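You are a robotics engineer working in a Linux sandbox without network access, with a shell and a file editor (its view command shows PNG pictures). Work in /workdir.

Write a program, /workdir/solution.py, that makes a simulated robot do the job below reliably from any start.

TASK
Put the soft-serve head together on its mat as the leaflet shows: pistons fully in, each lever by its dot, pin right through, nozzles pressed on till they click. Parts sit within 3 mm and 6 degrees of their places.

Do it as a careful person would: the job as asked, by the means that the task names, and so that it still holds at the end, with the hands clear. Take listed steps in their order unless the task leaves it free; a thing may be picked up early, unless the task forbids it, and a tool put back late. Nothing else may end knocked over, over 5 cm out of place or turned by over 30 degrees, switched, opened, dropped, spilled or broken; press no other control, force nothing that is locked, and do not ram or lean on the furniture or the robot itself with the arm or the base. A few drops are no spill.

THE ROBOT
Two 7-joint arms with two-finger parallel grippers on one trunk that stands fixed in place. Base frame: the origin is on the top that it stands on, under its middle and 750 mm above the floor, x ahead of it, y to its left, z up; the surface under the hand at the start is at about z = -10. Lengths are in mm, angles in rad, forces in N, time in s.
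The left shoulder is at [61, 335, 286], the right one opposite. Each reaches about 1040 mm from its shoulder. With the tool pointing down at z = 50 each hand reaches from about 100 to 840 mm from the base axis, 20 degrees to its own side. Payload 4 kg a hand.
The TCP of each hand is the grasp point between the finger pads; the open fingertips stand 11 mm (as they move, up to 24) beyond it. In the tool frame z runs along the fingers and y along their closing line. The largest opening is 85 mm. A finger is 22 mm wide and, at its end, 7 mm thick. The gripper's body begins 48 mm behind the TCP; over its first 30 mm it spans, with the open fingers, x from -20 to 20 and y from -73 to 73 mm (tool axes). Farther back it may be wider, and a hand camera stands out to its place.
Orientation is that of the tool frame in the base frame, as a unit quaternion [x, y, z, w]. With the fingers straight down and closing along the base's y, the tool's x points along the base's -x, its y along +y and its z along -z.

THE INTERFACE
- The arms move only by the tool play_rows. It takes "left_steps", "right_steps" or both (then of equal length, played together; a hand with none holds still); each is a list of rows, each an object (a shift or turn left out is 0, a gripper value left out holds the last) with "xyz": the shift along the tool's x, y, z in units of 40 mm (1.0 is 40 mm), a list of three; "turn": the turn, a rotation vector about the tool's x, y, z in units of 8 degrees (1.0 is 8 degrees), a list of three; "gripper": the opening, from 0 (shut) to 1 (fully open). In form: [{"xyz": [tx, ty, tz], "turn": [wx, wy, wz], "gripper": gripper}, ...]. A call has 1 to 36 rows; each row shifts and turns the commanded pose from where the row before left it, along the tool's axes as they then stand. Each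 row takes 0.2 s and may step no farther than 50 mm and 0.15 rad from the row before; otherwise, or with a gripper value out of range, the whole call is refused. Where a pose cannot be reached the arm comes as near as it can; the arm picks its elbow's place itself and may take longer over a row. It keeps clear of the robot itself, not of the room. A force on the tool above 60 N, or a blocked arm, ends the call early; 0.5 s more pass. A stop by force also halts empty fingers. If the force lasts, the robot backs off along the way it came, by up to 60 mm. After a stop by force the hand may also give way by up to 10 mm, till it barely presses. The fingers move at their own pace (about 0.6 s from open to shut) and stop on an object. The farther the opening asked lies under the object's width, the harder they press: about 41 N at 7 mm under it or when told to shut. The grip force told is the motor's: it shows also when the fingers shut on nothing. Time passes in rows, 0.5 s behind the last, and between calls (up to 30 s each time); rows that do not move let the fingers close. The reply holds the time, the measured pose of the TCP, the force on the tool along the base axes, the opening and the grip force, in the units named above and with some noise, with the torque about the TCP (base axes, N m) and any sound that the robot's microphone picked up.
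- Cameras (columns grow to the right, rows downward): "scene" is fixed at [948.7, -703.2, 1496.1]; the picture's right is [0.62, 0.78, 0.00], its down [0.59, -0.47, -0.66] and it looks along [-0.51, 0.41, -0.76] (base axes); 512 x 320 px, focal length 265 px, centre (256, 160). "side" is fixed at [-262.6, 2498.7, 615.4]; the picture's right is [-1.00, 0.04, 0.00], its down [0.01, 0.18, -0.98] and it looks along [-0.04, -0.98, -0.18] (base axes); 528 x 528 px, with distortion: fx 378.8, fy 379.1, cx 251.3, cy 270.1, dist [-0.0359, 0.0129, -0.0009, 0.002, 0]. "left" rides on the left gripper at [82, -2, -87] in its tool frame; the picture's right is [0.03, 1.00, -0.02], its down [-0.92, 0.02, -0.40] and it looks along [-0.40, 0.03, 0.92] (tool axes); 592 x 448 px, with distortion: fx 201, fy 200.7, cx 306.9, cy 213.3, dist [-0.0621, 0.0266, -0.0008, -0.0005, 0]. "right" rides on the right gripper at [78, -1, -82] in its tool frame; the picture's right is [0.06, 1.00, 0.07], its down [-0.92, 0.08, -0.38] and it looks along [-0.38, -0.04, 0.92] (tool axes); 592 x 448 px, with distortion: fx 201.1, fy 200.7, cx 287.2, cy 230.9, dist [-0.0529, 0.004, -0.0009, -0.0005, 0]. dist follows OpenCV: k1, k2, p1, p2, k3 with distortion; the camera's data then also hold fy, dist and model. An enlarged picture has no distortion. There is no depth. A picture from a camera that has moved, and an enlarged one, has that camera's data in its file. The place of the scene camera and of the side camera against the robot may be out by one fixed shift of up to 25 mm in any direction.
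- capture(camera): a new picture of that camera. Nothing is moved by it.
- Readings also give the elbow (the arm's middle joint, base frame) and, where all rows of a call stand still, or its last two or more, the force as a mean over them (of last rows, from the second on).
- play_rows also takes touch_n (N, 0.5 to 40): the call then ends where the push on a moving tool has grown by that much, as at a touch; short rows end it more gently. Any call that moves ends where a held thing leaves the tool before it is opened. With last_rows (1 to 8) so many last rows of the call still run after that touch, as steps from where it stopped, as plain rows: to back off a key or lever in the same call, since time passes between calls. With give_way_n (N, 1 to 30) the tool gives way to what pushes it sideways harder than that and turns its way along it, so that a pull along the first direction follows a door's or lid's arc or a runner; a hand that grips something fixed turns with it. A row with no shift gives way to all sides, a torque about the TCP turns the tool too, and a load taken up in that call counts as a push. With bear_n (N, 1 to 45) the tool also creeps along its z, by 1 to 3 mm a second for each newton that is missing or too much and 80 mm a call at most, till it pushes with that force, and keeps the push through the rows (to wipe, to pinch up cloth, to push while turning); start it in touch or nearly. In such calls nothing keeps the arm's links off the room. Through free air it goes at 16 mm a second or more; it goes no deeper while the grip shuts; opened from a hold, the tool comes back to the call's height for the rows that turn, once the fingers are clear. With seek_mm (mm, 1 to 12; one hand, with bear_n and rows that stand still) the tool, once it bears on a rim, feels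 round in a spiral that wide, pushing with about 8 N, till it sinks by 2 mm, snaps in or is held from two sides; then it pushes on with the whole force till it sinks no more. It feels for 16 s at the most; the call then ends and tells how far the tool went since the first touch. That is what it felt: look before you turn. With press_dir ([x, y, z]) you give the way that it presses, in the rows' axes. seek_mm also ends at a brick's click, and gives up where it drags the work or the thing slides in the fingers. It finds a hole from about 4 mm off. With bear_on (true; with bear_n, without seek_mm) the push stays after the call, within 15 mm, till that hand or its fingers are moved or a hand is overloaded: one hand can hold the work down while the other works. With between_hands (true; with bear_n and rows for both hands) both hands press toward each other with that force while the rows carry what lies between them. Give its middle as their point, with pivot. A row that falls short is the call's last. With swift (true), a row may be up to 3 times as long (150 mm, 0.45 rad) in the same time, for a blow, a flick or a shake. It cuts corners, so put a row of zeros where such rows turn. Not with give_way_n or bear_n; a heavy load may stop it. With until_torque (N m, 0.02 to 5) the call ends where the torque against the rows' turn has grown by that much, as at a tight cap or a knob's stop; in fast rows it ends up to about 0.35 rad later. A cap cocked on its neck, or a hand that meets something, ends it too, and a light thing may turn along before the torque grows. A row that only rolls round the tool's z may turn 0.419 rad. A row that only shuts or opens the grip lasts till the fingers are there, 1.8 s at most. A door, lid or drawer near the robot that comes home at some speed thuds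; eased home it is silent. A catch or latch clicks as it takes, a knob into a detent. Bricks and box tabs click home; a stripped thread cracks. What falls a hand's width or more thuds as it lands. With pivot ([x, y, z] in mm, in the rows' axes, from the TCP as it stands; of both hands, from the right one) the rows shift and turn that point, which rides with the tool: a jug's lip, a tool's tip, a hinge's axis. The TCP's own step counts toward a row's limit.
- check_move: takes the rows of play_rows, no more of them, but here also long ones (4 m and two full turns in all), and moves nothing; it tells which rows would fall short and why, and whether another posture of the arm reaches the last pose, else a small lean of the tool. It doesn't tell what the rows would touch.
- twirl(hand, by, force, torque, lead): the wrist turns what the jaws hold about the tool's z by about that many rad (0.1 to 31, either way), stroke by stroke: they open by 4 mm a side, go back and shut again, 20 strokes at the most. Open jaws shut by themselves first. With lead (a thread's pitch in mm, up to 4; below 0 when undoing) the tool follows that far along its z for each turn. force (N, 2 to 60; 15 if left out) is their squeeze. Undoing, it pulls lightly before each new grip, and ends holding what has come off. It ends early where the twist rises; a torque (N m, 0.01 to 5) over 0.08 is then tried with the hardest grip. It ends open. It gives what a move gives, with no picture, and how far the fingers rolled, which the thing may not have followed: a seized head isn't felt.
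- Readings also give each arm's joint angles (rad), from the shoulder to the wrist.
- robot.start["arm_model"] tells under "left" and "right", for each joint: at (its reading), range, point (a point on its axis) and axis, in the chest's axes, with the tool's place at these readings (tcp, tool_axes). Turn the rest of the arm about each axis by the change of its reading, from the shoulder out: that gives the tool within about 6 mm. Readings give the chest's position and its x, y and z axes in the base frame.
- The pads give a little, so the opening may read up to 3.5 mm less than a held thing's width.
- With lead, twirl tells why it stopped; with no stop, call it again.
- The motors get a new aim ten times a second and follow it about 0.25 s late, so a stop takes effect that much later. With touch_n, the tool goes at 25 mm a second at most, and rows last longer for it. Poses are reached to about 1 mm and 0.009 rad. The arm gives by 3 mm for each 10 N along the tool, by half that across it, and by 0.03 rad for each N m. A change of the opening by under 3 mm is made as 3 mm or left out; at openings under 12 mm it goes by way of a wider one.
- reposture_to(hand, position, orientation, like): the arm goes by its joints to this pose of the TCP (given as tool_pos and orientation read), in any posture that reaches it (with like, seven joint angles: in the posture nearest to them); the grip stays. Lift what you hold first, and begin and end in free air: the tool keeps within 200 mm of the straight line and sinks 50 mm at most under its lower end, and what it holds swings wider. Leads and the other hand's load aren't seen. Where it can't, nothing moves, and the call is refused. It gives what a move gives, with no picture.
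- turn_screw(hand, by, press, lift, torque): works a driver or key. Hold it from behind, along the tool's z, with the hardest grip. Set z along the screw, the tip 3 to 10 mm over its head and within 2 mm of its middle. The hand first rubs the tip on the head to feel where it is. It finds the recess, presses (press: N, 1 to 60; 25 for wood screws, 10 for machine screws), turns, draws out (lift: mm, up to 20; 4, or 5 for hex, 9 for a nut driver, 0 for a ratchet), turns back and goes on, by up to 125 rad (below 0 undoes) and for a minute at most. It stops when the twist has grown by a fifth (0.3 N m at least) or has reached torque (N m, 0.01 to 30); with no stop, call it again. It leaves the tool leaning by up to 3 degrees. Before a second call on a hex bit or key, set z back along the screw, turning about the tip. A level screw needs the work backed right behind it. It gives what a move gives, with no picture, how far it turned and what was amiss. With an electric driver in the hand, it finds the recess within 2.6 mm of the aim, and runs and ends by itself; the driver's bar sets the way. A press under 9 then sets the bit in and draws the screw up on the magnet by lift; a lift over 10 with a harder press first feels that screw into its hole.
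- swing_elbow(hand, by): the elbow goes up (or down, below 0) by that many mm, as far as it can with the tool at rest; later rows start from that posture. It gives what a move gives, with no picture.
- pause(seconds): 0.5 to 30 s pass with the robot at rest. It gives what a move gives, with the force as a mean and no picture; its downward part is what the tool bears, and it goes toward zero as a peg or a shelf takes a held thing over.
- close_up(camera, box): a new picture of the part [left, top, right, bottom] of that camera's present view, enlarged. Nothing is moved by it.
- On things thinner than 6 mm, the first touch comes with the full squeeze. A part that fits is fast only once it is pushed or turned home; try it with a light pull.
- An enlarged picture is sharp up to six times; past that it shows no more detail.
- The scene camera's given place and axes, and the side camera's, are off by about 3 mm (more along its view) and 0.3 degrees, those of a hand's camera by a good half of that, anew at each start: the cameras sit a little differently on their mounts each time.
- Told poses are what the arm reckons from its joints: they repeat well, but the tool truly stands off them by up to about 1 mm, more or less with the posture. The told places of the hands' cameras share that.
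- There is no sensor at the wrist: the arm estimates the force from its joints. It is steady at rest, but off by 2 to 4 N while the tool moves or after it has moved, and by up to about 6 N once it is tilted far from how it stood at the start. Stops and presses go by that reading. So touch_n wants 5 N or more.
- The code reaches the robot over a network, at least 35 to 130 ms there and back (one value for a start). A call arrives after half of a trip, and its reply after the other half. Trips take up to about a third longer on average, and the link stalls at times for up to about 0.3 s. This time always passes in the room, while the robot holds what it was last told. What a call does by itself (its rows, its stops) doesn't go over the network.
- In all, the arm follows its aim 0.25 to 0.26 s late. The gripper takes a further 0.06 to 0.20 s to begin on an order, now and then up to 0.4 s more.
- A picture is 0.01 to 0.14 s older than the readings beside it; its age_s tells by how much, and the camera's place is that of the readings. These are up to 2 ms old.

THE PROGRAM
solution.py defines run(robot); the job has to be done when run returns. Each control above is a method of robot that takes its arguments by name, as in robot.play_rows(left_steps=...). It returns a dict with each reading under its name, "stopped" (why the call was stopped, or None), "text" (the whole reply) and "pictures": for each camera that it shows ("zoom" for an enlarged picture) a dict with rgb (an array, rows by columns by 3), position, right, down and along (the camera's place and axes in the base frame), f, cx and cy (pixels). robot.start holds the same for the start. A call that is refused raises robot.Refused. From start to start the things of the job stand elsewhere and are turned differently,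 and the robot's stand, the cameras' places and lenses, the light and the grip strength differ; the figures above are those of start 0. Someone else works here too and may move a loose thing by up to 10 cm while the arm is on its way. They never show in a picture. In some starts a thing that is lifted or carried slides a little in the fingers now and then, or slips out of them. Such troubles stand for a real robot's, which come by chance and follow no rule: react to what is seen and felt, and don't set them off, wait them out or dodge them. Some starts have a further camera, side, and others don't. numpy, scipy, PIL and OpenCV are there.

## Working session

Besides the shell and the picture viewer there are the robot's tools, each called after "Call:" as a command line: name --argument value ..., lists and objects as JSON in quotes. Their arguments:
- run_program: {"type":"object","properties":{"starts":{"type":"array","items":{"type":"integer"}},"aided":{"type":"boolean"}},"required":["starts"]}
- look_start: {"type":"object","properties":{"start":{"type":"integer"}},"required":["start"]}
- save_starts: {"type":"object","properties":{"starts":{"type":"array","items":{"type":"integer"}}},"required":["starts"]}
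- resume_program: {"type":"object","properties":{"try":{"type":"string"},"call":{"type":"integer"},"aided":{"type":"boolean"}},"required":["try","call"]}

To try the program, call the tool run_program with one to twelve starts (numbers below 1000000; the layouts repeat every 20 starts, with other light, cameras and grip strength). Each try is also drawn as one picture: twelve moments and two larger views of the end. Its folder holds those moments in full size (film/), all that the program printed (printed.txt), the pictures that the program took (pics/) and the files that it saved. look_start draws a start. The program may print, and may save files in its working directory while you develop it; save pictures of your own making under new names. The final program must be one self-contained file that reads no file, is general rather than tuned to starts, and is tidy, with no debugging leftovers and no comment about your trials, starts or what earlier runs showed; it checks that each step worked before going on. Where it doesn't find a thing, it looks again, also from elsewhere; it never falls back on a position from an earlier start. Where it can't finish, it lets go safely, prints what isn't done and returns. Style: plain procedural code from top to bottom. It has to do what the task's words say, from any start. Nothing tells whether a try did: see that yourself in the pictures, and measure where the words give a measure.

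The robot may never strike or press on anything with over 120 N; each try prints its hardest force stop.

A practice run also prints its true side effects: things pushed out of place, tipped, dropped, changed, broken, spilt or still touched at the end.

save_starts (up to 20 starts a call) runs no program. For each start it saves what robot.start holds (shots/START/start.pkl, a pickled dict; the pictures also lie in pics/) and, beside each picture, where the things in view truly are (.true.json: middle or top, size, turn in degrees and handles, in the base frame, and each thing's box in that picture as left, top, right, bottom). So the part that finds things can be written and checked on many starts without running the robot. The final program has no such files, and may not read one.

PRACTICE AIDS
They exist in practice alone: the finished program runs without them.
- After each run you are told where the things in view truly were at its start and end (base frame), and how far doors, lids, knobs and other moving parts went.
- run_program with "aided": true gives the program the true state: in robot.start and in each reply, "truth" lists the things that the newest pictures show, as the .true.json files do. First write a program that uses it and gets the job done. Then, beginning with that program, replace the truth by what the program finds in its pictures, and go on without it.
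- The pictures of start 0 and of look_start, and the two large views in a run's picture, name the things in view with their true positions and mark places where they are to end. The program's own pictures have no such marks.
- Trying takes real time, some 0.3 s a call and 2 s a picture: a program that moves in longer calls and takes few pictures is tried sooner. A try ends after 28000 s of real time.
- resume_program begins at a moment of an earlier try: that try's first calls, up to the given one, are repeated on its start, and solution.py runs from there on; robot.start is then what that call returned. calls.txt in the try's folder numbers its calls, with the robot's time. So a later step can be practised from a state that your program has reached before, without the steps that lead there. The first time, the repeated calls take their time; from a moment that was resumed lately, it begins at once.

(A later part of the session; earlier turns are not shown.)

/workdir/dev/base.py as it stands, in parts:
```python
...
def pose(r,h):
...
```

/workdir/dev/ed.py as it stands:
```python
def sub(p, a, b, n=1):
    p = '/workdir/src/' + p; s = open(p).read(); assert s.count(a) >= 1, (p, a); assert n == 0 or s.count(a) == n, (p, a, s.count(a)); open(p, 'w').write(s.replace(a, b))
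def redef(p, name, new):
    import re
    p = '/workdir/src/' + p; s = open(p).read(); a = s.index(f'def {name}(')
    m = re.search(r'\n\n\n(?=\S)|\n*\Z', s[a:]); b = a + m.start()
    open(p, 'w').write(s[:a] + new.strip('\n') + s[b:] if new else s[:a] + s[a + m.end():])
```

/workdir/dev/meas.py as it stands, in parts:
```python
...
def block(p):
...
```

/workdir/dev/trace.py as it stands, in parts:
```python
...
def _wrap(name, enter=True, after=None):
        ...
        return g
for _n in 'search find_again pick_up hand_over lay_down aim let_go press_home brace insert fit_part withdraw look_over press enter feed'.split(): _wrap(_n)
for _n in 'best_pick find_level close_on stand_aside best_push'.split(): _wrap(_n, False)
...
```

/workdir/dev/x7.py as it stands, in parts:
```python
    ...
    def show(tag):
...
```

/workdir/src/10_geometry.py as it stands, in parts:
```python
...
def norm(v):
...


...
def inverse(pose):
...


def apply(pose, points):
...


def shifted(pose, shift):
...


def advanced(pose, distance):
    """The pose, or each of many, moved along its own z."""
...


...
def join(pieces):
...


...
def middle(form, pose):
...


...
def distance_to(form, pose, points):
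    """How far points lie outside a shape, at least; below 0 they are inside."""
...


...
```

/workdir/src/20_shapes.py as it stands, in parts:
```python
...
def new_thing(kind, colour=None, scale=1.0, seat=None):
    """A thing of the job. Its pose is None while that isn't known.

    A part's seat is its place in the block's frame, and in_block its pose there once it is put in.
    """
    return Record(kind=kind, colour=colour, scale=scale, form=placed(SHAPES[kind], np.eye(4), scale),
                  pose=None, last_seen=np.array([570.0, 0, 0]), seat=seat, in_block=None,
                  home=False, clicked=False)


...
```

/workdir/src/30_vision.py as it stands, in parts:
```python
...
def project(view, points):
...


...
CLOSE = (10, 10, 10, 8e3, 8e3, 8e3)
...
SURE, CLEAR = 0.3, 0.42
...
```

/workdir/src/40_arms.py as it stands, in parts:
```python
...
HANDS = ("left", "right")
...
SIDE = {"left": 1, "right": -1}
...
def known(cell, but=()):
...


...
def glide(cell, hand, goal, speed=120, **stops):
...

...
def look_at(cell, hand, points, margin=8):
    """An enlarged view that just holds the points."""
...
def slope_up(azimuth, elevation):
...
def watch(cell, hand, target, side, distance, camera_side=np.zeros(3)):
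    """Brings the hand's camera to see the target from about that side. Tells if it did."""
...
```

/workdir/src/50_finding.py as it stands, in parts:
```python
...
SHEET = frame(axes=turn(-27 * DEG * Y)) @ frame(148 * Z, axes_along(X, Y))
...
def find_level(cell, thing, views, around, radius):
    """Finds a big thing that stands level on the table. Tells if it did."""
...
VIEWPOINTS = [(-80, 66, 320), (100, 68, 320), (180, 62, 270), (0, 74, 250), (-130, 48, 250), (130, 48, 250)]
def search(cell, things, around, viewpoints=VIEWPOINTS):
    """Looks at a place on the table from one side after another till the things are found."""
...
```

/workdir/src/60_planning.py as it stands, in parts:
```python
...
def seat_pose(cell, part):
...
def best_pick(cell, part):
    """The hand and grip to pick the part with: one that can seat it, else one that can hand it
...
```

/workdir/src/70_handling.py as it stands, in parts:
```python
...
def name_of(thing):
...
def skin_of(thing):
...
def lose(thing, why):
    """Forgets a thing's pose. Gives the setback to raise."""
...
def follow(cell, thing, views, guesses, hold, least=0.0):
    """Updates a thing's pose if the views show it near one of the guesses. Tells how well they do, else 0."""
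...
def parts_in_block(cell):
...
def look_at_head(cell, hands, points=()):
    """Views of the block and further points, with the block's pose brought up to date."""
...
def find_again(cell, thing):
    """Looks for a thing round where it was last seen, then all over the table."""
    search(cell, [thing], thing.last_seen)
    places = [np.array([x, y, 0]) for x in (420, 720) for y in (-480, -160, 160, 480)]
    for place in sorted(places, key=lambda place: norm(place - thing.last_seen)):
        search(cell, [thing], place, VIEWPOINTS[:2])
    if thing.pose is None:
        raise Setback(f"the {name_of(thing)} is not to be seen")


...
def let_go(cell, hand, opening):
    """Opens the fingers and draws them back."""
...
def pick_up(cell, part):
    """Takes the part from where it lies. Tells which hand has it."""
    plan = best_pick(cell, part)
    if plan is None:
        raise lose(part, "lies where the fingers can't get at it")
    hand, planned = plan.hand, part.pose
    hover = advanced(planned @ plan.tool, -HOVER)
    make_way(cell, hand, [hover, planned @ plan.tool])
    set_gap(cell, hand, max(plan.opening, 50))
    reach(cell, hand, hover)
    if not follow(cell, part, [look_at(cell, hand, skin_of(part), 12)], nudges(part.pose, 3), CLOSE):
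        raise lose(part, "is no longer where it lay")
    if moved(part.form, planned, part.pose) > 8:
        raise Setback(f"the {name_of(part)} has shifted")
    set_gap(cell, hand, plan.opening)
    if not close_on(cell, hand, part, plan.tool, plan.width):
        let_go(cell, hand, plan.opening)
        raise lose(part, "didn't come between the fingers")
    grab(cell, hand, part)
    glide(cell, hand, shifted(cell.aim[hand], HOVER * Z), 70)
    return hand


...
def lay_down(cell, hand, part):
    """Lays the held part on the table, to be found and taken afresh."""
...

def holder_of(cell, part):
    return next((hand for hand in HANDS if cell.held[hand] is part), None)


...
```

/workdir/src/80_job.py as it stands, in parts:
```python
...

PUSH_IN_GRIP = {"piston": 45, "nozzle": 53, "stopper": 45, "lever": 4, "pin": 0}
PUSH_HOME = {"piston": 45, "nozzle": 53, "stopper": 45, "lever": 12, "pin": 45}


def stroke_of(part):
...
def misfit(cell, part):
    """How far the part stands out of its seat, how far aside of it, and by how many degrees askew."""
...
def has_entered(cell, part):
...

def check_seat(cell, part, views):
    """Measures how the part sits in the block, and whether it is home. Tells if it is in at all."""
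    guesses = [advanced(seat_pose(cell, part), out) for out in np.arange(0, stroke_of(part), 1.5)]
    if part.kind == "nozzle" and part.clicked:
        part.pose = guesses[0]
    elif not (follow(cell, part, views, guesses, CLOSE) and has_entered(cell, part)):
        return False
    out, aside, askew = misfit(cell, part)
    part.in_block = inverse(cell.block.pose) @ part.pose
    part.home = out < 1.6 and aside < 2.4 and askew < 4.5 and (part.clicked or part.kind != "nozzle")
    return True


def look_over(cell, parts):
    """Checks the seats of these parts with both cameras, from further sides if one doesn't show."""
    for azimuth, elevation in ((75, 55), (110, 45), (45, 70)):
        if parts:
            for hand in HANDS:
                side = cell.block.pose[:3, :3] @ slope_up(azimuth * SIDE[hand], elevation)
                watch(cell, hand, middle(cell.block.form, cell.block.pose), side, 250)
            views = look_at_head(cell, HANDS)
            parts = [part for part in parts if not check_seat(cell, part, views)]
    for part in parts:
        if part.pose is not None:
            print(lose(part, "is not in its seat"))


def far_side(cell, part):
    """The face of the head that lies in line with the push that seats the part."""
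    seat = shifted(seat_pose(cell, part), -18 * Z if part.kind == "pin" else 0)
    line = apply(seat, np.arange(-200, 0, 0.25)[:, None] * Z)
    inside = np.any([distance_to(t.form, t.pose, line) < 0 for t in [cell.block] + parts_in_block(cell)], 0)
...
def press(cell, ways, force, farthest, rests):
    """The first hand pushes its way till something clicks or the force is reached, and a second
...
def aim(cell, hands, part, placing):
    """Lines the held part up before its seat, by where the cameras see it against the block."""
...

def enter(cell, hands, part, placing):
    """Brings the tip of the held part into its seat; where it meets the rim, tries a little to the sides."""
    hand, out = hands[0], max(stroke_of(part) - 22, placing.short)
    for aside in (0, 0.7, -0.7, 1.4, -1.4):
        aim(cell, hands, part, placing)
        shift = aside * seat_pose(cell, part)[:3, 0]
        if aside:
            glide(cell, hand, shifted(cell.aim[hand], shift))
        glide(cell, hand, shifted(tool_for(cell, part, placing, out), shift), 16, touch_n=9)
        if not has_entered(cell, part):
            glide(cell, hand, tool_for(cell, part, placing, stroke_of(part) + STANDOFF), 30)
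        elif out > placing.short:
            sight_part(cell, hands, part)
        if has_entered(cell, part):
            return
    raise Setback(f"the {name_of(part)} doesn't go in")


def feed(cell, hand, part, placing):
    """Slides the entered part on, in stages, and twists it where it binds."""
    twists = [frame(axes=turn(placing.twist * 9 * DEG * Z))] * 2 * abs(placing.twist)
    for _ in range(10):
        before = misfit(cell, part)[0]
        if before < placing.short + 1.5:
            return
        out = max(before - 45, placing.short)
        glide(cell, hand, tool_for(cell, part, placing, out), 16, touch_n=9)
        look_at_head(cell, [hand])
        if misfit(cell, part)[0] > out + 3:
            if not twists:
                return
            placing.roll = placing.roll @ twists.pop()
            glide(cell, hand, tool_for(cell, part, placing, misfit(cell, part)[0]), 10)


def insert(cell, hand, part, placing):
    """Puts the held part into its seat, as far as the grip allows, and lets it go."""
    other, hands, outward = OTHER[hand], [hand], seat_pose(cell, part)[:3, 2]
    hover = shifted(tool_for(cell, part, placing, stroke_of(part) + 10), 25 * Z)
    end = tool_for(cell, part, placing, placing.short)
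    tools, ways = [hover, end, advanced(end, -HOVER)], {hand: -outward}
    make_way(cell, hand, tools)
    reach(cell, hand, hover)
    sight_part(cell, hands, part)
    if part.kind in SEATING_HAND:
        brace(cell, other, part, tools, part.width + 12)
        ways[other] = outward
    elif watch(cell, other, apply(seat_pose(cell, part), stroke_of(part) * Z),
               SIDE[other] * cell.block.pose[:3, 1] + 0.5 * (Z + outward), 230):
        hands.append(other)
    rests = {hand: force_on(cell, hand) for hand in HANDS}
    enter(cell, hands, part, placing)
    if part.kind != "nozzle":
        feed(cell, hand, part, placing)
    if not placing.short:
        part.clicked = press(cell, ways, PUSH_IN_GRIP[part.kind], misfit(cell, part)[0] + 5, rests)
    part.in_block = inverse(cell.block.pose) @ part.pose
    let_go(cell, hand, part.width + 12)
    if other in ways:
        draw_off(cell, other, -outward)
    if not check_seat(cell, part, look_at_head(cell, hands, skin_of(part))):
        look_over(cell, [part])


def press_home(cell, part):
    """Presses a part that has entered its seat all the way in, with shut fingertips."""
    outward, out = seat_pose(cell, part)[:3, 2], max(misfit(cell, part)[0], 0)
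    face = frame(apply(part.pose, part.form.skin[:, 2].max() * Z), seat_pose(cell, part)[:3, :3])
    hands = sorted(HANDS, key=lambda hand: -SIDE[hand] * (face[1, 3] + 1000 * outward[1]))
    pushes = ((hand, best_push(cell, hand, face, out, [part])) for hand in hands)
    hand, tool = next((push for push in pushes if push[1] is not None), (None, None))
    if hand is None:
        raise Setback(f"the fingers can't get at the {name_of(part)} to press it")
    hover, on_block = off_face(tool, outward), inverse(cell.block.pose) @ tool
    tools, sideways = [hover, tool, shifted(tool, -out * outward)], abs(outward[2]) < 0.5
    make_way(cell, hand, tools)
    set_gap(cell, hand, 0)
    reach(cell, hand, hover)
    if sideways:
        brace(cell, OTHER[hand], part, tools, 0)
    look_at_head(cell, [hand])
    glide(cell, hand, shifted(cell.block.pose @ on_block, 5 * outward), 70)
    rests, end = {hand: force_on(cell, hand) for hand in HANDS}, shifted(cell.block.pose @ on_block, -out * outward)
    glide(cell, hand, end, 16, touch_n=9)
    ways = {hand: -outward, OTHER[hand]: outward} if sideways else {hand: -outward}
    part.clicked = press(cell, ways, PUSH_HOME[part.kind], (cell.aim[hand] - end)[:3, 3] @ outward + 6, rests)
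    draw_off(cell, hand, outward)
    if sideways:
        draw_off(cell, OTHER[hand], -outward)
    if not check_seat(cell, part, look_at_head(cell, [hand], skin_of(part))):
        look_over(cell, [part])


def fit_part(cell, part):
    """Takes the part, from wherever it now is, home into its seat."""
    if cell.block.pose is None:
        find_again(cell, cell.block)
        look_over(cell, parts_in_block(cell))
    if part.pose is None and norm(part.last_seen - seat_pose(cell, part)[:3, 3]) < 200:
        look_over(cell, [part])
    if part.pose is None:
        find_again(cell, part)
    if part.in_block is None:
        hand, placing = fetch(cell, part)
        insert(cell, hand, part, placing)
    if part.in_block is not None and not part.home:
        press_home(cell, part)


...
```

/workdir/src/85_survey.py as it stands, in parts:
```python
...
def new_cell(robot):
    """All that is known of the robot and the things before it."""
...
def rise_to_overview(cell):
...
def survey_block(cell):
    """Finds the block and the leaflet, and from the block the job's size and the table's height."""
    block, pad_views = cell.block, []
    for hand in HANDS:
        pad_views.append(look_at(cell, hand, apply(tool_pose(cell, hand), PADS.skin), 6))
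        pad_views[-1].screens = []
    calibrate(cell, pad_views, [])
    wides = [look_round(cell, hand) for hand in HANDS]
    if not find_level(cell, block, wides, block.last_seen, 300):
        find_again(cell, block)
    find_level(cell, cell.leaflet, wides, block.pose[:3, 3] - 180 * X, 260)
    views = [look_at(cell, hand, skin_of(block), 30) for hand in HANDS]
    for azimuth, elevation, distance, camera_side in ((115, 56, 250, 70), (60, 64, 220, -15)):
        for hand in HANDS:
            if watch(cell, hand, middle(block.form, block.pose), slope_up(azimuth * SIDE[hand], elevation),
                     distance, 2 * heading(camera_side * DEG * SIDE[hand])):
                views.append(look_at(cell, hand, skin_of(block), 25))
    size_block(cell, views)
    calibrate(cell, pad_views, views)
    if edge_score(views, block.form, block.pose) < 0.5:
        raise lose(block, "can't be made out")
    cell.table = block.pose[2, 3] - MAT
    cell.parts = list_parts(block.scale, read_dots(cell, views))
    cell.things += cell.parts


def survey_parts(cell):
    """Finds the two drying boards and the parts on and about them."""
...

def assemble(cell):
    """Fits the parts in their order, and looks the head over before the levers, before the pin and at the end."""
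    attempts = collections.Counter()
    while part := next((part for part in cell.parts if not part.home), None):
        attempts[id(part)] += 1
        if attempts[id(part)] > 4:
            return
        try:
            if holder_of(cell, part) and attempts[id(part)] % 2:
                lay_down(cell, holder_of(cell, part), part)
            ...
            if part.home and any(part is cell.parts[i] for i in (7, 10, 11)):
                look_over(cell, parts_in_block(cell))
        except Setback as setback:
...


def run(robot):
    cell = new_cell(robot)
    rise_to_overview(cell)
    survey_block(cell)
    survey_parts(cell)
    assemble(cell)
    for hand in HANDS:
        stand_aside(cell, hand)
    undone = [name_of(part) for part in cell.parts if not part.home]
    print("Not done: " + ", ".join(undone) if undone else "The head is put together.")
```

```bash
cd /workdir && cat > /tmp/e.py <<'EOF'
exec(open('/workdir/dev/ed.py').read())
sub('80_job.py', '''PUSH_IN_GRIP = {"piston": 45, "nozzle": 53, "stopper": 45, "lever": 4, "pin": 0}
PUSH_HOME = {"piston": 45, "nozzle": 53, "stopper": 45, "lever": 12, "pin": 45}
''', '''PUSH_IN_GRIP = {"piston": 15, "nozzle": 40, "stopper": 20, "lever": 4, "pin": 0}
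PUSH_HOME = {"piston": 22, "nozzle": 53, "stopper": 22, "lever": 10, "pin": 15}
HARDEST_PUSH = 53
''')
sub('20_shapes.py', 'home=False, clicked=False)', 'home=False, clicked=False, presses=0, attempts=0)')
redef('80_job.py', 'check_seat', '''
def check_seat(cell, part, views):
    """Measures how the part sits in the block, and whether it is home. Tells if it is seen to be in at all."""
    guesses = [advanced(seat_pose(cell, part), out) for out in np.arange(0, stroke_of(part), 1.5)]
    if part.kind == "nozzle" and part.clicked:
        part.pose = guesses[0]
    else:
        score = follow(cell, part, views, guesses[:1], CLOSE)
        score = follow(cell, part, views, guesses, CLOSE, max(score + 0.03, CLEAR * part.home)) or score
        if not (score and has_entered(cell, part)):
            return False
    out, aside, askew = misfit(cell, part)
    part.in_block = inverse(cell.block.pose) @ part.pose
    part.home = out < 1.6 and aside < 2.4 and askew < 4.5 and (part.clicked or part.kind != "nozzle")
    return True
''')
redef('80_job.py', 'look_over', '''
def look_over(cell, parts):
    """Checks the block and the seats of these parts with both cameras, from further sides if one doesn't show.

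    A piston that was home may be hidden by its lever; any other part that doesn't show counts as lost.
    """
    for azimuth, elevation in ((75, 55), (110, 45), (45, 70)):
        for hand in HANDS:
            side = cell.block.pose[:3, :3] @ slope_up(azimuth * SIDE[hand], elevation)
            watch(cell, hand, middle(cell.block.form, cell.block.pose), side, 250)
        views = look_at_head(cell, HANDS)
        parts = [part for part in parts if not check_seat(cell, part, views)]
        if not parts:
            return
    for part in parts:
        if part.pose is not None and not (part.kind == "piston" and part.home):
            print(lose(part, "is not in its seat"))
''')
sub('80_job.py', "        if before < placing.short + 1.5:\n", "        if before < placing.short + 3:\n")
sub('80_job.py', '''    enter(cell, hands, part, placing)
    if part.kind != "nozzle":
        feed(cell, hand, part, placing)
    if not placing.short:
        part.clicked = press(cell, ways, PUSH_IN_GRIP[part.kind], misfit(cell, part)[0] + 5, rests)
''', '''    try:
        enter(cell, hands, part, placing)
        if part.kind != "nozzle":
            feed(cell, hand, part, placing)
    except Setback:
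        back_out(cell, hand, (hover - cell.aim[hand])[:3, 3] @ outward * outward)
        raise
    if not placing.short:
        part.clicked = press(cell, ways, PUSH_IN_GRIP[part.kind], misfit(cell, part)[0] + 3, rests)
''')
sub('80_job.py', '''def insert(cell, hand, part, placing):''', '''def back_out(cell, hand, shift):
    """Draws a held part out of its seat again, and lets it go if it is fast there."""
    part = cell.held[hand]
    if part and not glide(cell, hand, shifted(cell.aim[hand], shift), 25, touch_n=9):
        let_go(cell, hand, part.width + 12)
        lose(part, "sticks")


def insert(cell, hand, part, placing):''')
sub('80_job.py', '''    part.clicked = press(cell, ways, PUSH_HOME[part.kind], (cell.aim[hand] - end)[:3, 3] @ outward + 6, rests)
''', '''    part.presses += 1
    force = min(part.presses * PUSH_HOME[part.kind], HARDEST_PUSH)
    part.clicked = press(cell, ways, force, (cell.aim[hand] - end)[:3, 3] @ outward + 6, rests)
''')
sub('80_job.py', '''    if part.pose is None and norm(part.last_seen - seat_pose(cell, part)[:3, 3]) < 200:
''', '''    if part.pose is None and norm(part.last_seen - middle(part.form, seat_pose(cell, part))) < stroke_of(part) + 8:
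''')
sub('70_handling.py', '''    for place in sorted(places, key=lambda place: norm(place - thing.last_seen)):
        search(cell, [thing], place, VIEWPOINTS[:2])
''', '''    for place in sorted(places, key=lambda place: norm(place - thing.last_seen)):
        if thing.pose is None:
            search(cell, [thing], place, VIEWPOINTS[:2])
''')
sub('70_handling.py', '''    if plan is None:
        raise lose(part, "lies where the fingers can't get at it")
''', '''    if plan is None:
        clear_beside(cell, part)
        raise lose(part, "lies where the fingers can't get at it")
''')
sub('70_handling.py', '''def holder_of(cell, part):''', '''def clear_beside(cell, part):
    """Lays aside the nearest loose part that can be taken from beside this one."""
    def gap(other):
        return distance_to(other.form, other.pose, skin_of(part)).min()

    for other in sorted((t for t in known(cell, [part]) if t.colour and t.in_block is None), key=gap):
        if gap(other) < 40 and best_pick(cell, other):
            lay_down(cell, pick_up(cell, other), other)
            return


def holder_of(cell, part):''')
redef('85_survey.py', 'assemble', '''
def attempt(cell, step, *arguments):
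    """Takes a step; after a setback the hands are lifted clear. Tells if it went through."""
    try:
        step(cell, *arguments)
        return True
    except Setback as setback:
        print(setback)
        attempt(cell, withdraw)
        return False


def assemble(cell):
    """Fits the parts in their order, and looks the head over before the levers, before the pin and at the end."""
    while (part := next((part for part in cell.parts if not part.home), None)) and part.attempts < 8:
        part.attempts += 1
        if holder_of(cell, part) and part.attempts % 2:
            attempt(cell, lay_down, holder_of(cell, part), part)
        attempt(cell, fit_part, part)
        if part.home and any(part is cell.parts[i] for i in (7, 10, 11)):
            attempt(cell, look_over, parts_in_block(cell))
''')
redef('85_survey.py', 'run', '''
def run(robot):
    cell = new_cell(robot)
    if not any(attempt(cell, survey_block) for _ in range(3)):
        print("Not done: the whole job, for want of the block.")
        return
    survey_parts(cell)
    assemble(cell)
    for hand in HANDS * 3:
        if cell.held[hand]:
            attempt(cell, lay_down, hand, cell.held[hand])
    for hand in HANDS:
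        attempt(cell, stand_aside, hand)
    undone = [name_of(part) for part in cell.parts if not part.home]
    print("Not done: " + ", ".join(undone) if undone else "The head is put together.")
''')
sub('85_survey.py', '''    block, pad_views = cell.block, []
''', '''    block, pad_views = cell.block, []
    rise_to_overview(cell)
''')
sub('85_survey.py', '''    find_level(cell, cell.leaflet, wides, block.pose[:3, 3] - 180 * X, 260)
''', '''    if not find_level(cell, cell.leaflet, wides, block.pose[:3, 3] - 180 * X, 260):
        search(cell, [cell.leaflet], block.pose[:3, 3] - 180 * X, [(20, 60, 480), (60, 55, 480)])
''')
EOF
python /tmp/e.py && cat >> dev/trace.py <<'EOF'
def _leaf(r, cell, thing, views, *a):
    if thing is cell.leaflet and r and not _S.k:
        _S.k = 1
        for h in HANDS:
            c = apply(thing.pose @ SHEET, [(-210, 148, 0), (210, 148, 0), (210, -148, 0), (-210, -148, 0)]); v = look_at(cell, h, c, 5)
            M = cv2.getPerspectiveTransform(np.float32(project(v, c)), np.float32([(0, 0), (630, 0), (630, 445), (0, 445)]))
            cv2.imwrite(f'leaf_{h}.jpg', cv2.warpPerspective(v.rgb[:, :, ::-1], M, (630, 445)))
_wrap('find_level', False, _leaf)
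EOF
sed -i "s/'search find_again pick_up/'back_out clear_beside search find_again pick_up/" dev/trace.py; time bash dev/par.sh mock
```

```text
1 12 549s #276 cpu26 {'p:sto': 1, 'h:lev': 2, 'p:pin': 1} {}
24 12 531s #285 cpu28 {'p:sto': 1, 'h:lev': 3, 'p:pin': 1} {}
28 12 498s #278 cpu16 {'p:sto': 2, 'h:lev': 2, 'p:pin': 1} {}
33 12 446s #263 cpu18 {'p:sto': 1, 'h:lev': 2, 'p:pin': 1} {}
38 12 546s #286 cpu19 {'l:pis': 1, 'h:lev': 2, 'p:pin': 1} {"the piston can't be seated or passed on as it is held": 2}
9 8 368s #189 cpu80 {'p:sto': 1, 'h:sto': 1, 'l:lev': 1} {"the brown lever lies where the fingers can't get at it": 8}
25 12 544s #288 cpu36 {'p:sto': 2, 'h:lev': 3, 'p:pin': 1} {}
32 12 506s #276 cpu29 {'p:sto': 2, 'h:lev': 2, 'p:pin': 1} {}
36 12 558s #300 cpu37 {'h:noz': 1, 'p:sto': 2, 'h:lev': 2, 'p:pin': 1} {'the left hand finds no free way': 1}
39 12 515s #269 cpu60 {'p:sto': 1, 'h:lev': 1, 'l:lev': 1, 'p:pin': 1} {"the pink lever can't be seated or passed on as it is held": 2}
real	4m4.156s
user	5m47.949s
sys	0m1.099s
```

```bash
cd /workdir && cat src/*.py dev/trace.py > solution.py && python -c "import ast;ast.parse(open('solution.py').read())" && rm -rf runs/00[2-9]* runs/010* runs/012* runs/013*
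```

```text
(no output)
```

Call:
run_program --starts '[101,104,105,106,108,112,116,118,109,100]' --aided true

```text
start 101: the program ran to its end; ended at 1046 s after 637 calls; force stops 0; side effects: none; picture: runs/021_start101/film.png
truly, at the start (base frame, mm): piston middle [608.0, 169.0, 25.0], turned 161.0 degrees; piston middle [542.0, 191.0, 25.0], turned 161.0 degrees; piston middle [476.0, 213.0, 25.0], turned 161.0 degrees; pivot pin middle [573.0, 286.0, 25.0], turned -109.0 degrees; brown lever middle [450.0, -390.0, 14.0], turned -14.0 degrees; yellow lever middle [646.0, -476.0, 16.0], turned -118.0 degrees; pink lever middle [578.0, -493.0, 57.0], turned 147.0 degrees; air bleed stopper middle [471.0, -455.0, 25.0], turned 33.0 degrees; air bleed stopper middle [591.0, -421.0, 25.0], turned -22.0 degrees; star nozzle middle [652.0, -351.0, 26.0], turned -99.0 degrees; star nozzle middle [586.0, -340.0, 26.0], turned 167.0 degrees; star nozzle middle [513.0, -325.0, 26.0], turned 79.0 degrees; piston drying board middle [552.0, 222.0, 13.0], turned 71.0 degrees; dispenser block middle [551.0, -119.0, 38.0], turned 1.0 degrees; rubber bar mat middle [551.0, -99.0, 3.0], turned 91.0 degrees; lever drying board middle [570.0, -399.0, 18.0], turned 77.0 degrees
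truly, at the end (base frame, mm): piston middle [606.0, -92.0, 28.0], turned -3.0 degrees; piston middle [557.0, -90.0, 28.0], turned -3.0 degrees; piston middle [509.0, -87.0, 28.0], turned -3.0 degrees; pivot pin middle [564.0, -80.0, 61.0], turned -93.0 degrees; brown lever middle [509.0, -75.0, 78.0], turned -3.0 degrees; yellow lever middle [558.0, -77.0, 78.0], turned -4.0 degrees; pink lever middle [606.0, -79.0, 78.0], turned -4.0 degrees; air bleed stopper middle [531.0, -118.0, 49.0], turned -47.0 degrees; air bleed stopper middle [580.0, -121.0, 49.0], turned -43.0 degrees; star nozzle middle [506.0, -148.0, 29.0], turned 179.0 degrees; star nozzle middle [554.0, -150.0, 29.0], turned -3.0 degrees; star nozzle middle [603.0, -152.0, 29.0], turned -3.0 degrees; dispenser block middle [556.0, -111.0, 38.0], turned -3.0 degrees; rubber bar mat middle [551.0, -100.0, 3.0], turned 91.0 degrees; soft-serve head leaflet middle [267.0, -54.0, 132.0], turned 99.0 degrees; lever drying board middle [570.0, -399.0, 18.0], turned 77.0 degrees
the piston slipped out of the fingers
the piston slipped out of the fingers
the piston slipped out of the fingers
the nozzle slipped out of the fingers
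the nozzle doesn't sit in the fingers as thought
the right hand finds no free way
The head is put together.

start 104: the program ran to its end; ended at 871 s after 526 calls; force stops 0; side effects: none; picture: runs/021_start104/film.png
truly, at the start (base frame, mm): piston middle [786.0, 340.0, 20.0], turned 175.0 degrees; piston middle [710.0, 359.0, 20.0], turned -7.0 degrees; piston middle [635.0, 368.0, 20.0], turned 173.0 degrees; pivot pin middle [723.0, 469.0, 20.0], turned -97.0 degrees; brown lever middle [526.0, -197.0, 10.0], turned -46.0 degrees; yellow lever middle [679.0, -239.0, 10.0], turned 88.0 degrees; pink lever middle [587.0, -167.0, 21.0], turned -28.0 degrees; air bleed stopper middle [561.0, -232.0, 22.0], turned 38.0 degrees; air bleed stopper middle [502.0, -104.0, 20.0], turned -179.0 degrees; star nozzle middle [715.0, -107.0, 21.0], turned 78.0 degrees; star nozzle middle [636.0, -94.0, 21.0], turned -21.0 degrees; star nozzle middle [561.0, -74.0, 21.0], turned -20.0 degrees; soft-serve head leaflet middle [331.0, 141.0, 125.0], turned 76.0 degrees; lever drying board middle [621.0, -160.0, 13.0], turned 75.0 degrees; dispenser block middle [604.0, 105.0, 33.0], turned -10.0 degrees; rubber bar mat middle [608.0, 127.0, -5.0], turned 80.0 degrees
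truly, at the end (base frame, mm): piston middle [664.0, 130.0, 22.0], turned -6.0 degrees; piston middle [558.0, 140.0, 22.0], turned -5.0 degrees; piston middle [611.0, 135.0, 22.0], turned -5.0 degrees; pivot pin middle [723.0, 469.0, 20.0], turned -97.0 degrees; yellow lever middle [612.0, 149.0, 77.0], turned -6.0 degrees; pink lever middle [665.0, 144.0, 77.0], turned -6.0 degrees; star nozzle middle [552.0, 74.0, 23.0], turned -5.0 degrees; star nozzle middle [658.0, 64.0, 22.0], turned -6.0 degrees; star nozzle middle [605.0, 69.0, 23.0], turned -6.0 degrees; dispenser block middle [609.0, 112.0, 33.0], turned -5.0 degrees; rubber bar mat middle [608.0, 127.0, -5.0], turned 80.0 degrees; lever drying board middle [621.0, -160.0, 13.0], turned 75.0 degrees; soft-serve head leaflet middle [331.0, 141.0, 125.0], turned 76.0 degrees; piston drying board middle [715.0, 394.0, 7.0], turned 83.0 degrees; brown cake box middle [647.0, 88.0, -296.0], turned -10.0 degrees; brown cake box right side middle [761.0, 68.0, -296.0], turned to 0.0 degrees (shut 90.0, open 0.0)
truly, parts that move: brown cake box right side turns from 90 (shut) to 0 (open) degrees: 0 at the start, 0 to 0 on the way, 0 at the end
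the stopper slipped out of the fingers
the left hand finds no free way
the left hand finds no free way
the left hand finds no free way
the left hand finds no free way
the left hand finds no free way
the left hand finds no free way
the left hand finds no free way
the left hand finds no free way
Not done: pin

start 105: the program ran to its end; ended at 832 s after 508 calls; force stops 0; side effects: none; picture: runs/021_start105/film.png
truly, at the start (base frame, mm): piston middle [609.0, 226.0, 24.0], turned 165.0 degrees; piston middle [535.0, 246.0, 24.0], turned -15.0 degrees; piston middle [464.0, 265.0, 24.0], turned 165.0 degrees; pivot pin middle [563.0, 350.0, 24.0], turned -105.0 degrees; brown lever middle [551.0, -283.0, 26.0], turned 128.0 degrees; yellow lever middle [742.0, -394.0, 5.0], turned -10.0 degrees; pink lever middle [598.0, -300.0, 15.0], turned -152.0 degrees; air bleed stopper middle [540.0, -416.0, 25.0], turned 160.0 degrees; air bleed stopper middle [767.0, -255.0, 15.0], turned -73.0 degrees; star nozzle middle [682.0, -205.0, 26.0], turned -79.0 degrees; star nozzle middle [609.0, -222.0, 26.0], turned -62.0 degrees; star nozzle middle [536.0, -239.0, 26.0], turned -43.0 degrees; soft-serve head leaflet middle [303.0, -109.0, 130.0], turned 110.0 degrees; piston drying board middle [545.0, 280.0, 12.0], turned 75.0 degrees; dispenser block middle [566.0, -40.0, 37.0], turned 9.0 degrees; rubber bar mat middle [562.0, -18.0, 0.0], turned 99.0 degrees
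truly, at the end (base frame, mm): piston middle [615.0, -9.0, 27.0], turned 9.0 degrees; piston middle [564.0, -16.0, 27.0], turned 9.0 degrees; piston middle [512.0, -24.0, 27.0], turned 9.0 degrees; pivot pin middle [568.0, -5.0, 62.0], turned -82.0 degrees; brown lever middle [510.0, -11.0, 80.0], turned 8.0 degrees; yellow lever middle [561.0, -3.0, 80.0], turned 8.0 degrees; pink lever middle [613.0, 5.0, 80.0], turned 9.0 degrees; air bleed stopper middle [543.0, -53.0, 49.0], turned -106.0 degrees; air bleed stopper middle [594.0, -45.0, 49.0], turned -126.0 degrees; star nozzle middle [522.0, -89.0, 28.0], turned 11.0 degrees; star nozzle middle [574.0, -81.0, 28.0], turned 10.0 degrees; star nozzle middle [625.0, -73.0, 27.0], turned 8.0 degrees; piston drying board middle [545.0, 280.0, 12.0], turned 75.0 degrees; lever drying board middle [627.0, -287.0, 17.0], turned 103.0 degrees
The head is put together.

start 106: the program ran to its end; ended at 923 s after 541 calls; force stops 0; side effects: none; picture: runs/021_start106/film.png
truly, at the start (base frame, mm): piston middle [618.0, 229.0, 22.0], turned 176.0 degrees; piston middle [548.0, 233.0, 22.0], turned 176.0 degrees; piston middle [478.0, 238.0, 22.0], turned 176.0 degrees; pivot pin middle [553.0, 333.0, 22.0], turned -94.0 degrees; brown lever middle [579.0, -369.0, 23.0], turned 108.0 degrees; yellow lever middle [758.0, -305.0, 10.0], turned -174.0 degrees; pink lever middle [628.0, -329.0, 52.0], turned 6.0 degrees; air bleed stopper middle [524.0, -427.0, 22.0], turned 26.0 degrees; air bleed stopper middle [722.0, -421.0, 13.0], turned -156.0 degrees; star nozzle middle [690.0, -253.0, 23.0], turned -163.0 degrees; star nozzle middle [619.0, -261.0, 23.0], turned -51.0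 degrees; star nozzle middle [549.0, -267.0, 23.0], turned -98.0 degrees; soft-serve head leaflet middle [289.0, -34.0, 129.0], turned 98.0 degrees; dispenser block middle [570.0, -64.0, 35.0], turned 6.0 degrees; rubber bar mat middle [568.0, -42.0, 0.0], turned 96.0 degrees; piston drying board middle [550.0, 266.0, 10.0], turned 86.0 degrees
truly, at the end (base frame, mm): piston middle [570.0, -37.0, 25.0], turned 3.0 degrees; piston middle [521.0, -39.0, 25.0], turned 3.0 degrees; piston middle [618.0, -34.0, 25.0], turned 3.0 degrees; pivot pin middle [575.0, -26.0, 58.0], turned -87.0 degrees; brown lever middle [521.0, -28.0, 75.0], turned 3.0 degrees; yellow lever middle [569.0, -24.0, 75.0], turned 3.0 degrees; pink lever middle [618.0, -21.0, 75.0], turned 3.0 degrees; air bleed stopper middle [548.0, -68.0, 46.0], turned 46.0 degrees; air bleed stopper middle [596.0, -65.0, 46.0], turned -86.0 degrees; star nozzle middle [622.0, -95.0, 26.0], turned 5.0 degrees; star nozzle middle [573.0, -98.0, 26.0], turned 5.0 degrees; star nozzle middle [525.0, -100.0, 26.0], turned 5.0 degrees; lever drying board middle [628.0, -322.0, 15.0], turned 96.0 degrees; piston drying board middle [550.0, 266.0, 10.0], turned 86.0 degrees
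The head is put together.

start 108: the program ran to its end; ended at 854 s after 506 calls; force stops 0; side effects: none; picture: runs/021_start108/film.png
truly, at the start (base frame, mm): piston middle [495.0, 268.0, 23.0], turned 14.0 degrees; piston middle [425.0, 250.0, 23.0], turned -166.0 degrees; piston middle [354.0, 232.0, 23.0], turned -166.0 degrees; pivot pin middle [398.0, 352.0, 23.0], turned -76.0 degrees; brown lever middle [460.0, -368.0, 14.0], turned 100.0 degrees; yellow lever middle [702.0, -312.0, 11.0], turned -126.0 degrees; pink lever middle [612.0, -368.0, 57.0], turned -155.0 degrees; air bleed stopper middle [530.0, -357.0, 24.0], turned 167.0 degrees; air bleed stopper middle [692.0, -376.0, 14.0], turned 148.0 degrees; star nozzle middle [602.0, -208.0, 25.0], turned 21.0 degrees; star nozzle middle [533.0, -235.0, 25.0], turned 21.0 degrees; star nozzle middle [465.0, -262.0, 25.0], turned 21.0 degrees; dispenser block middle [482.0, -49.0, 36.0], turned 10.0 degrees; rubber bar mat middle [478.0, -28.0, 0.0], turned 100.0 degrees; piston drying board middle [416.0, 283.0, 11.0], turned 104.0 degrees; lever drying board middle [559.0, -293.0, 16.0], turned 111.0 degrees
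truly, at the end (base frame, mm): piston middle [492.0, -35.0, 26.0], turned -25.0 degrees; piston middle [446.0, -14.0, 26.0], turned -25.0 degrees; piston middle [549.0, 102.0, 14.0], turned 109.0 degrees; pivot pin middle [398.0, 352.0, 23.0], turned -76.0 degrees; brown lever middle [460.0, -368.0, 14.0], turned 100.0 degrees; yellow lever middle [702.0, -312.0, 11.0], turned -126.0 degrees; pink lever middle [612.0, -368.0, 57.0], turned -155.0 degrees; air bleed stopper middle [471.0, -120.0, 11.0], turned 150.0 degrees; air bleed stopper middle [455.0, -52.0, 48.0], turned 134.0 degrees; star nozzle middle [510.0, -117.0, 24.0], turned -37.0 degrees; star nozzle middle [464.0, -94.0, 26.0], turned -26.0 degrees; star nozzle middle [419.0, -72.0, 27.0], turned -25.0 degrees; lever drying board middle [559.0, -294.0, 16.0], turned 112.0 degrees; piston drying board middle [416.0, 283.0, 11.0], turned 104.0 degrees
the stopper is not in its seat
the stopper slipped out of the fingers
the stopper slipped out of the fingers
the stopper didn't come between the fingers
the stopper is not to be seen
the stopper didn't come between the fingers
the stopper didn't come between the fingers
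the stopper didn't come between the fingers
Not done: stopper, brown lever, yellow lever, pink lever, pin

start 112: the program ran to its end; ended at 983 s after 610 calls; force stops 0; side effects: none; picture: runs/021_start112/film.png
truly, at the start (base frame, mm): piston middle [646.0, 112.0, 22.0], turned -4.0 degrees; piston middle [570.0, 118.0, 22.0], turned -4.0 degrees; piston middle [493.0, 124.0, 22.0], turned -3.0 degrees; pivot pin middle [578.0, 229.0, 22.0], turned -94.0 degrees; brown lever middle [448.0, -436.0, 10.0], turned 7.0 degrees; yellow lever middle [673.0, -491.0, 13.0], turned 177.0 degrees; pink lever middle [552.0, -448.0, 13.0], turned 93.0 degrees; air bleed stopper middle [707.0, -404.0, 23.0], turned 131.0 degrees; air bleed stopper middle [664.0, -453.0, 23.0], turned -147.0 degrees; star nozzle middle [665.0, -336.0, 24.0], turned -58.0 degrees; star nozzle middle [588.0, -329.0, 24.0], turned -5.0 degrees; star nozzle middle [518.0, -315.0, 24.0], turned -107.0 degrees; piston drying board middle [573.0, 154.0, 10.0], turned 86.0 degrees; dispenser block middle [553.0, -138.0, 36.0], turned -2.0 degrees; soft-serve head leaflet middle [283.0, -121.0, 127.0], turned 84.0 degrees; lever drying board middle [585.0, -396.0, 15.0], turned 85.0 degrees
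truly, at the end (base frame, mm): piston middle [505.0, -106.0, 25.0], turned -8.0 degrees; piston middle [558.0, -113.0, 25.0], turned -8.0 degrees; piston middle [611.0, -121.0, 25.0], turned -8.0 degrees; pivot pin middle [566.0, -104.0, 61.0], turned -98.0 degrees; brown lever middle [507.0, -92.0, 80.0], turned -9.0 degrees; yellow lever middle [561.0, -99.0, 80.0], turned -8.0 degrees; pink lever middle [614.0, -108.0, 80.0], turned -8.0 degrees; air bleed stopper middle [580.0, -150.0, 47.0], turned -156.0 degrees; air bleed stopper middle [528.0, -142.0, 48.0], turned 168.0 degrees; star nozzle middle [496.0, -172.0, 25.0], turned -8.0 degrees; star nozzle middle [549.0, -179.0, 25.0], turned -9.0 degrees; star nozzle middle [602.0, -187.0, 26.0], turned -7.0 degrees; lever drying board middle [585.0, -396.0, 15.0], turned 85.0 degrees; tea cup middle [108.0, 651.0, 210.0], turned 118.0 degrees; piston drying board middle [573.0, 154.0, 10.0], turned 86.0 degrees; dispenser block middle [555.0, -137.0, 36.0], turned -8.0 degrees
the pin has slid in the fingers
The head is put together.

start 116: the program ran to its end; ended at 626 s after 412 calls; force stops 0; side effects: none; picture: runs/021_start116/film.png
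truly, at the start (base frame, mm): piston middle [703.0, 470.0, 17.0], turned -153.0 degrees; piston middle [637.0, 436.0, 17.0], turned -153.0 degrees; piston middle [572.0, 403.0, 17.0], turned -153.0 degrees; pivot pin middle [587.0, 529.0, 17.0], turned -63.0 degrees; brown lever middle [492.0, -127.0, 8.0], turned 62.0 degrees; yellow lever middle [714.0, -179.0, 8.0], turned -89.0 degrees; pink lever middle [615.0, -99.0, 49.0], turned -10.0 degrees; air bleed stopper middle [665.0, -74.0, 18.0], turned -95.0 degrees; air bleed stopper middle [570.0, -208.0, 8.0], turned 24.0 degrees; star nozzle middle [704.0, -41.0, 19.0], turned 71.0 degrees; star nozzle middle [632.0, -28.0, 19.0], turned 75.0 degrees; star nozzle middle [558.0, -15.0, 19.0], turned -12.0 degrees; soft-serve head leaflet middle [300.0, 88.0, 123.0], turned 92.0 degrees; lever drying board middle [617.0, -91.0, 10.0], turned 80.0 degrees; dispenser block middle [592.0, 154.0, 30.0], turned -6.0 degrees; piston drying board middle [621.0, 466.0, 5.0], turned 117.0 degrees
truly, at the end (base frame, mm): piston middle [614.0, 248.0, 19.0], turned -9.0 degrees; piston middle [563.0, 257.0, 19.0], turned -10.0 degrees; piston middle [665.0, 243.0, 19.0], turned -10.0 degrees; pivot pin middle [588.0, 529.0, 17.0], turned -63.0 degrees; brown lever middle [492.0, -127.0, 8.0], turned 62.0 degrees; yellow lever middle [714.0, -179.0, 8.0], turned -89.0 degrees; pink lever middle [615.0, -99.0, 49.0], turned -10.0 degrees; air bleed stopper middle [665.0, -74.0, 18.0], turned -95.0 degrees; air bleed stopper middle [570.0, -208.0, 8.0], turned 24.0 degrees; star nozzle middle [603.0, 183.0, 18.0], turned -3.0 degrees; star nozzle middle [552.0, 194.0, 20.0], turned -10.0 degrees; star nozzle middle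 [558.0, -15.0, 19.0], turned -12.0 degrees; piston drying board middle [622.0, 467.0, 5.0], turned 118.0 degrees; dispenser block middle [610.0, 225.0, 29.0], turned -10.0 degrees; rubber bar mat middle [595.0, 174.0, -7.0], turned 84.0 degrees
truly, parts that move: brown cake box lid turns from 90 (shut) to 0 (open) degrees: 0 at the start, 0 to 0 on the way, 0 at the end; brown cake box right lid wing turns from 90 (shut) to 0 (open) degrees: 0 at the start, 0 to 0 on the way, 0 at the end
Not done: nozzle, nozzle, stopper, stopper, brown lever, yellow lever, pink lever, pin

start 118: the program ran to its end; ended at 998 s after 640 calls; force stops 0; side effects: none; picture: runs/021_start118/film.png
truly, at the start (base frame, mm): piston middle [745.0, 187.0, 22.0], turned -156.0 degrees; piston middle [672.0, 154.0, 22.0], turned -156.0 degrees; piston middle [600.0, 121.0, 22.0], turned -156.0 degrees; pivot pin middle [624.0, 257.0, 23.0], turned -66.0 degrees; brown lever middle [626.0, -378.0, 13.0], turned -11.0 degrees; yellow lever middle [803.0, -438.0, 9.0], turned 166.0 degrees; pink lever middle [709.0, -390.0, 24.0], turned 139.0 degrees; air bleed stopper middle [532.0, -420.0, 23.0], turned 47.0 degrees; air bleed stopper middle [719.0, -461.0, 23.0], turned 166.0 degrees; star nozzle middle [756.0, -343.0, 24.0], turned -76.0 degrees; star nozzle middle [675.0, -325.0, 24.0], turned -15.0 degrees; star nozzle middle [598.0, -305.0, 24.0], turned -14.0 degrees; soft-serve head leaflet middle [353.0, -172.0, 127.0], turned 88.0 degrees; blue napkin middle [100.0, -485.0, 11.0], its own corners [[192.0, -566.0, -6.0], [207.0, -473.0, -6.0], [-3.0, -471.0, -6.0], [115.0, -557.0, 19.0]], 25% lying open
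truly, at the end (base frame, mm): piston middle [578.0, -95.0, 24.0], turned -4.0 degrees; piston middle [633.0, -98.0, 24.0], turned -4.0 degrees; piston middle [688.0, -102.0, 24.0], turned -4.0 degrees; pivot pin middle [640.0, -86.0, 62.0], turned -94.0 degrees; brown lever middle [578.0, -79.0, 82.0], turned -4.0 degrees; yellow lever middle [634.0, -84.0, 82.0], turned -4.0 degrees; pink lever middle [689.0, -87.0, 82.0], turned -4.0 degrees; air bleed stopper middle [659.0, -133.0, 48.0], turned 178.0 degrees; air bleed stopper middle [604.0, -130.0, 48.0], turned -116.0 degrees; star nozzle middle [684.0, -171.0, 25.0], turned -4.0 degrees; star nozzle middle [573.0, -163.0, 25.0], turned -4.0 degrees; star nozzle middle [628.0, -167.0, 25.0], turned -4.0 degrees; lever drying board middle [661.0, -394.0, 15.0], turned 76.0 degrees; tea cup middle [159.0, 648.0, 209.0], turned 120.0 degrees; soft-serve head leaflet middle [353.0, -172.0, 127.0], turned 88.0 degrees; piston drying board middle [657.0, 187.0, 9.0], turned 114.0 degrees
the piston can't be seated or passed on as it is held
the piston can't be seated or passed on as it is held
the stopper doesn't go in
the stopper can't be seated or passed on as it is held
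The head is put together.

start 109: the program ran to its end; ended at 959 s after 578 calls; force stops 0; side effects: none; picture: runs/021_start109/film.png
truly, at the start (base frame, mm): piston middle [652.0, 182.0, 22.0], turned 161.0 degrees; piston middle [579.0, 207.0, 22.0], turned 161.0 degrees; piston middle [506.0, 233.0, 22.0], turned 161.0 degrees; pivot pin middle [614.0, 312.0, 22.0], turned -109.0 degrees; brown lever middle [566.0, -396.0, 13.0], turned -154.0 degrees; yellow lever middle [712.0, -401.0, 24.0], turned -157.0 degrees; pink lever middle [622.0, -349.0, 20.0], turned 15.0 degrees; air bleed stopper middle [502.0, -429.0, 23.0], turned 160.0 degrees; air bleed stopper middle [648.0, -369.0, 23.0], turned 172.0 degrees; star nozzle middle [656.0, -288.0, 24.0], turned -117.0 degrees; star nozzle middle [579.0, -303.0, 24.0], turned 10.0 degrees; star nozzle middle [503.0, -317.0, 24.0], turned 2.0 degrees; dispenser block middle [553.0, -97.0, 36.0], turned 3.0 degrees; soft-serve head leaflet middle [273.0, -111.0, 127.0], turned 97.0 degrees; piston drying board middle [590.0, 241.0, 9.0], turned 71.0 degrees; lever drying board middle [594.0, -369.0, 15.0], turned 100.0 degrees
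truly, at the end (base frame, mm): piston middle [552.0, -74.0, 24.0], turned 5.0 degrees; piston middle [499.0, -78.0, 24.0], turned 5.0 degrees; piston middle [606.0, -69.0, 24.0], turned 5.0 degrees; pivot pin middle [558.0, -62.0, 61.0], turned -86.0 degrees; brown lever middle [497.0, -64.0, 80.0], turned 3.0 degrees; yellow lever middle [551.0, -60.0, 80.0], turned 5.0 degrees; pink lever middle [605.0, -55.0, 80.0], turned 4.0 degrees; air bleed stopper middle [582.0, -105.0, 47.0], turned -136.0 degrees; air bleed stopper middle [528.0, -109.0, 47.0], turned -49.0 degrees; star nozzle middle [504.0, -145.0, 25.0], turned 5.0 degrees; star nozzle middle [558.0, -141.0, 26.0], turned 5.0 degrees; star nozzle middle [611.0, -137.0, 26.0], turned 5.0 degrees; lever drying board middle [594.0, -369.0, 15.0], turned 100.0 degrees; piston drying board middle [590.0, 240.0, 9.0], turned 71.0 degrees
the piston didn't come between the fingers
the piston didn't come between the fingers
the nozzle can't be seated or passed on as it is held
the nozzle can't be seated or passed on as it is held
the nozzle is no longer where it lay
the right hand finds no free way
The head is put together.

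start 100: the program ran to its end; ended at 1301 s after 912 calls; force stops 0; side effects: none; picture: runs/021_start100/film.png
truly, at the start (base frame, mm): piston middle [423.0, 436.0, 16.0], turned 57.0 degrees; piston middle [384.0, 376.0, 16.0], turned -123.0 degrees; piston middle [345.0, 316.0, 16.0], turned -123.0 degrees; pivot pin middle [297.0, 431.0, 16.0], turned -33.0 degrees; brown lever middle [630.0, -190.0, 3.0], turned -63.0 degrees; yellow lever middle [835.0, -75.0, 1.0], turned 158.0 degrees; pink lever middle [637.0, -118.0, 17.0], turned 1.0 degrees; air bleed stopper middle [771.0, 23.0, 17.0], turned -102.0 degrees; air bleed stopper middle [713.0, -128.0, 17.0], turned -39.0 degrees; star nozzle middle [703.0, 49.0, 18.0], turned 27.0 degrees; star nozzle middle [639.0, 16.0, 18.0], turned 27.0 degrees; star nozzle middle [575.0, -16.0, 18.0], turned -90.0 degrees; blue napkin middle [275.0, -458.0, 7.0], its own corners [[397.0, -472.0, -9.0], [357.0, -387.0, -9.0], [183.0, -504.0, -9.0], [329.0, -508.0, 15.0]], 25% lying open; piston drying board middle [356.0, 394.0, 4.0], turned 147.0 degrees; dispenser block middle [508.0, 138.0, 29.0], turned 34.0 degrees
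truly, at the end (base frame, mm): piston middle [534.0, 188.0, 19.0], turned 38.0 degrees; piston middle [455.0, 126.0, 19.0], turned 38.0 degrees; piston middle [495.0, 157.0, 19.0], turned 38.0 degrees; pivot pin middle [492.0, 169.0, 52.0], turned -52.0 degrees; brown lever middle [446.0, 137.0, 70.0], turned 39.0 degrees; yellow lever middle [486.0, 167.0, 70.0], turned 40.0 degrees; pink lever middle [525.0, 198.0, 70.0], turned 38.0 degrees; air bleed stopper middle [533.0, 148.0, 40.0], turned -168.0 degrees; air bleed stopper middle [494.0, 117.0, 41.0], turned -36.0 degrees; star nozzle middle [493.0, 77.0, 19.0], turned -143.0 degrees; star nozzle middle [572.0, 138.0, 19.0], turned 37.0 degrees; star nozzle middle [533.0, 107.0, 20.0], turned 38.0 degrees; piston drying board middle [356.0, 394.0, 4.0], turned 147.0 degrees; blue napkin middle [275.0, -458.0, 7.0], its own corners [[397.0, -472.0, -9.0], [357.0, -387.0, -9.0], [183.0, -504.0, -9.0], [329.0, -508.0, 15.0]], 25% lying open; dispenser block middle [508.0, 139.0, 29.0], turned 38.0 degrees; rubber bar mat middle [496.0, 155.0, -7.0], turned 124.0 degrees
the nozzle didn't come between the fingers
the nozzle is not to be seen
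the pink lever slipped out of the fingers
The head is put together.
```

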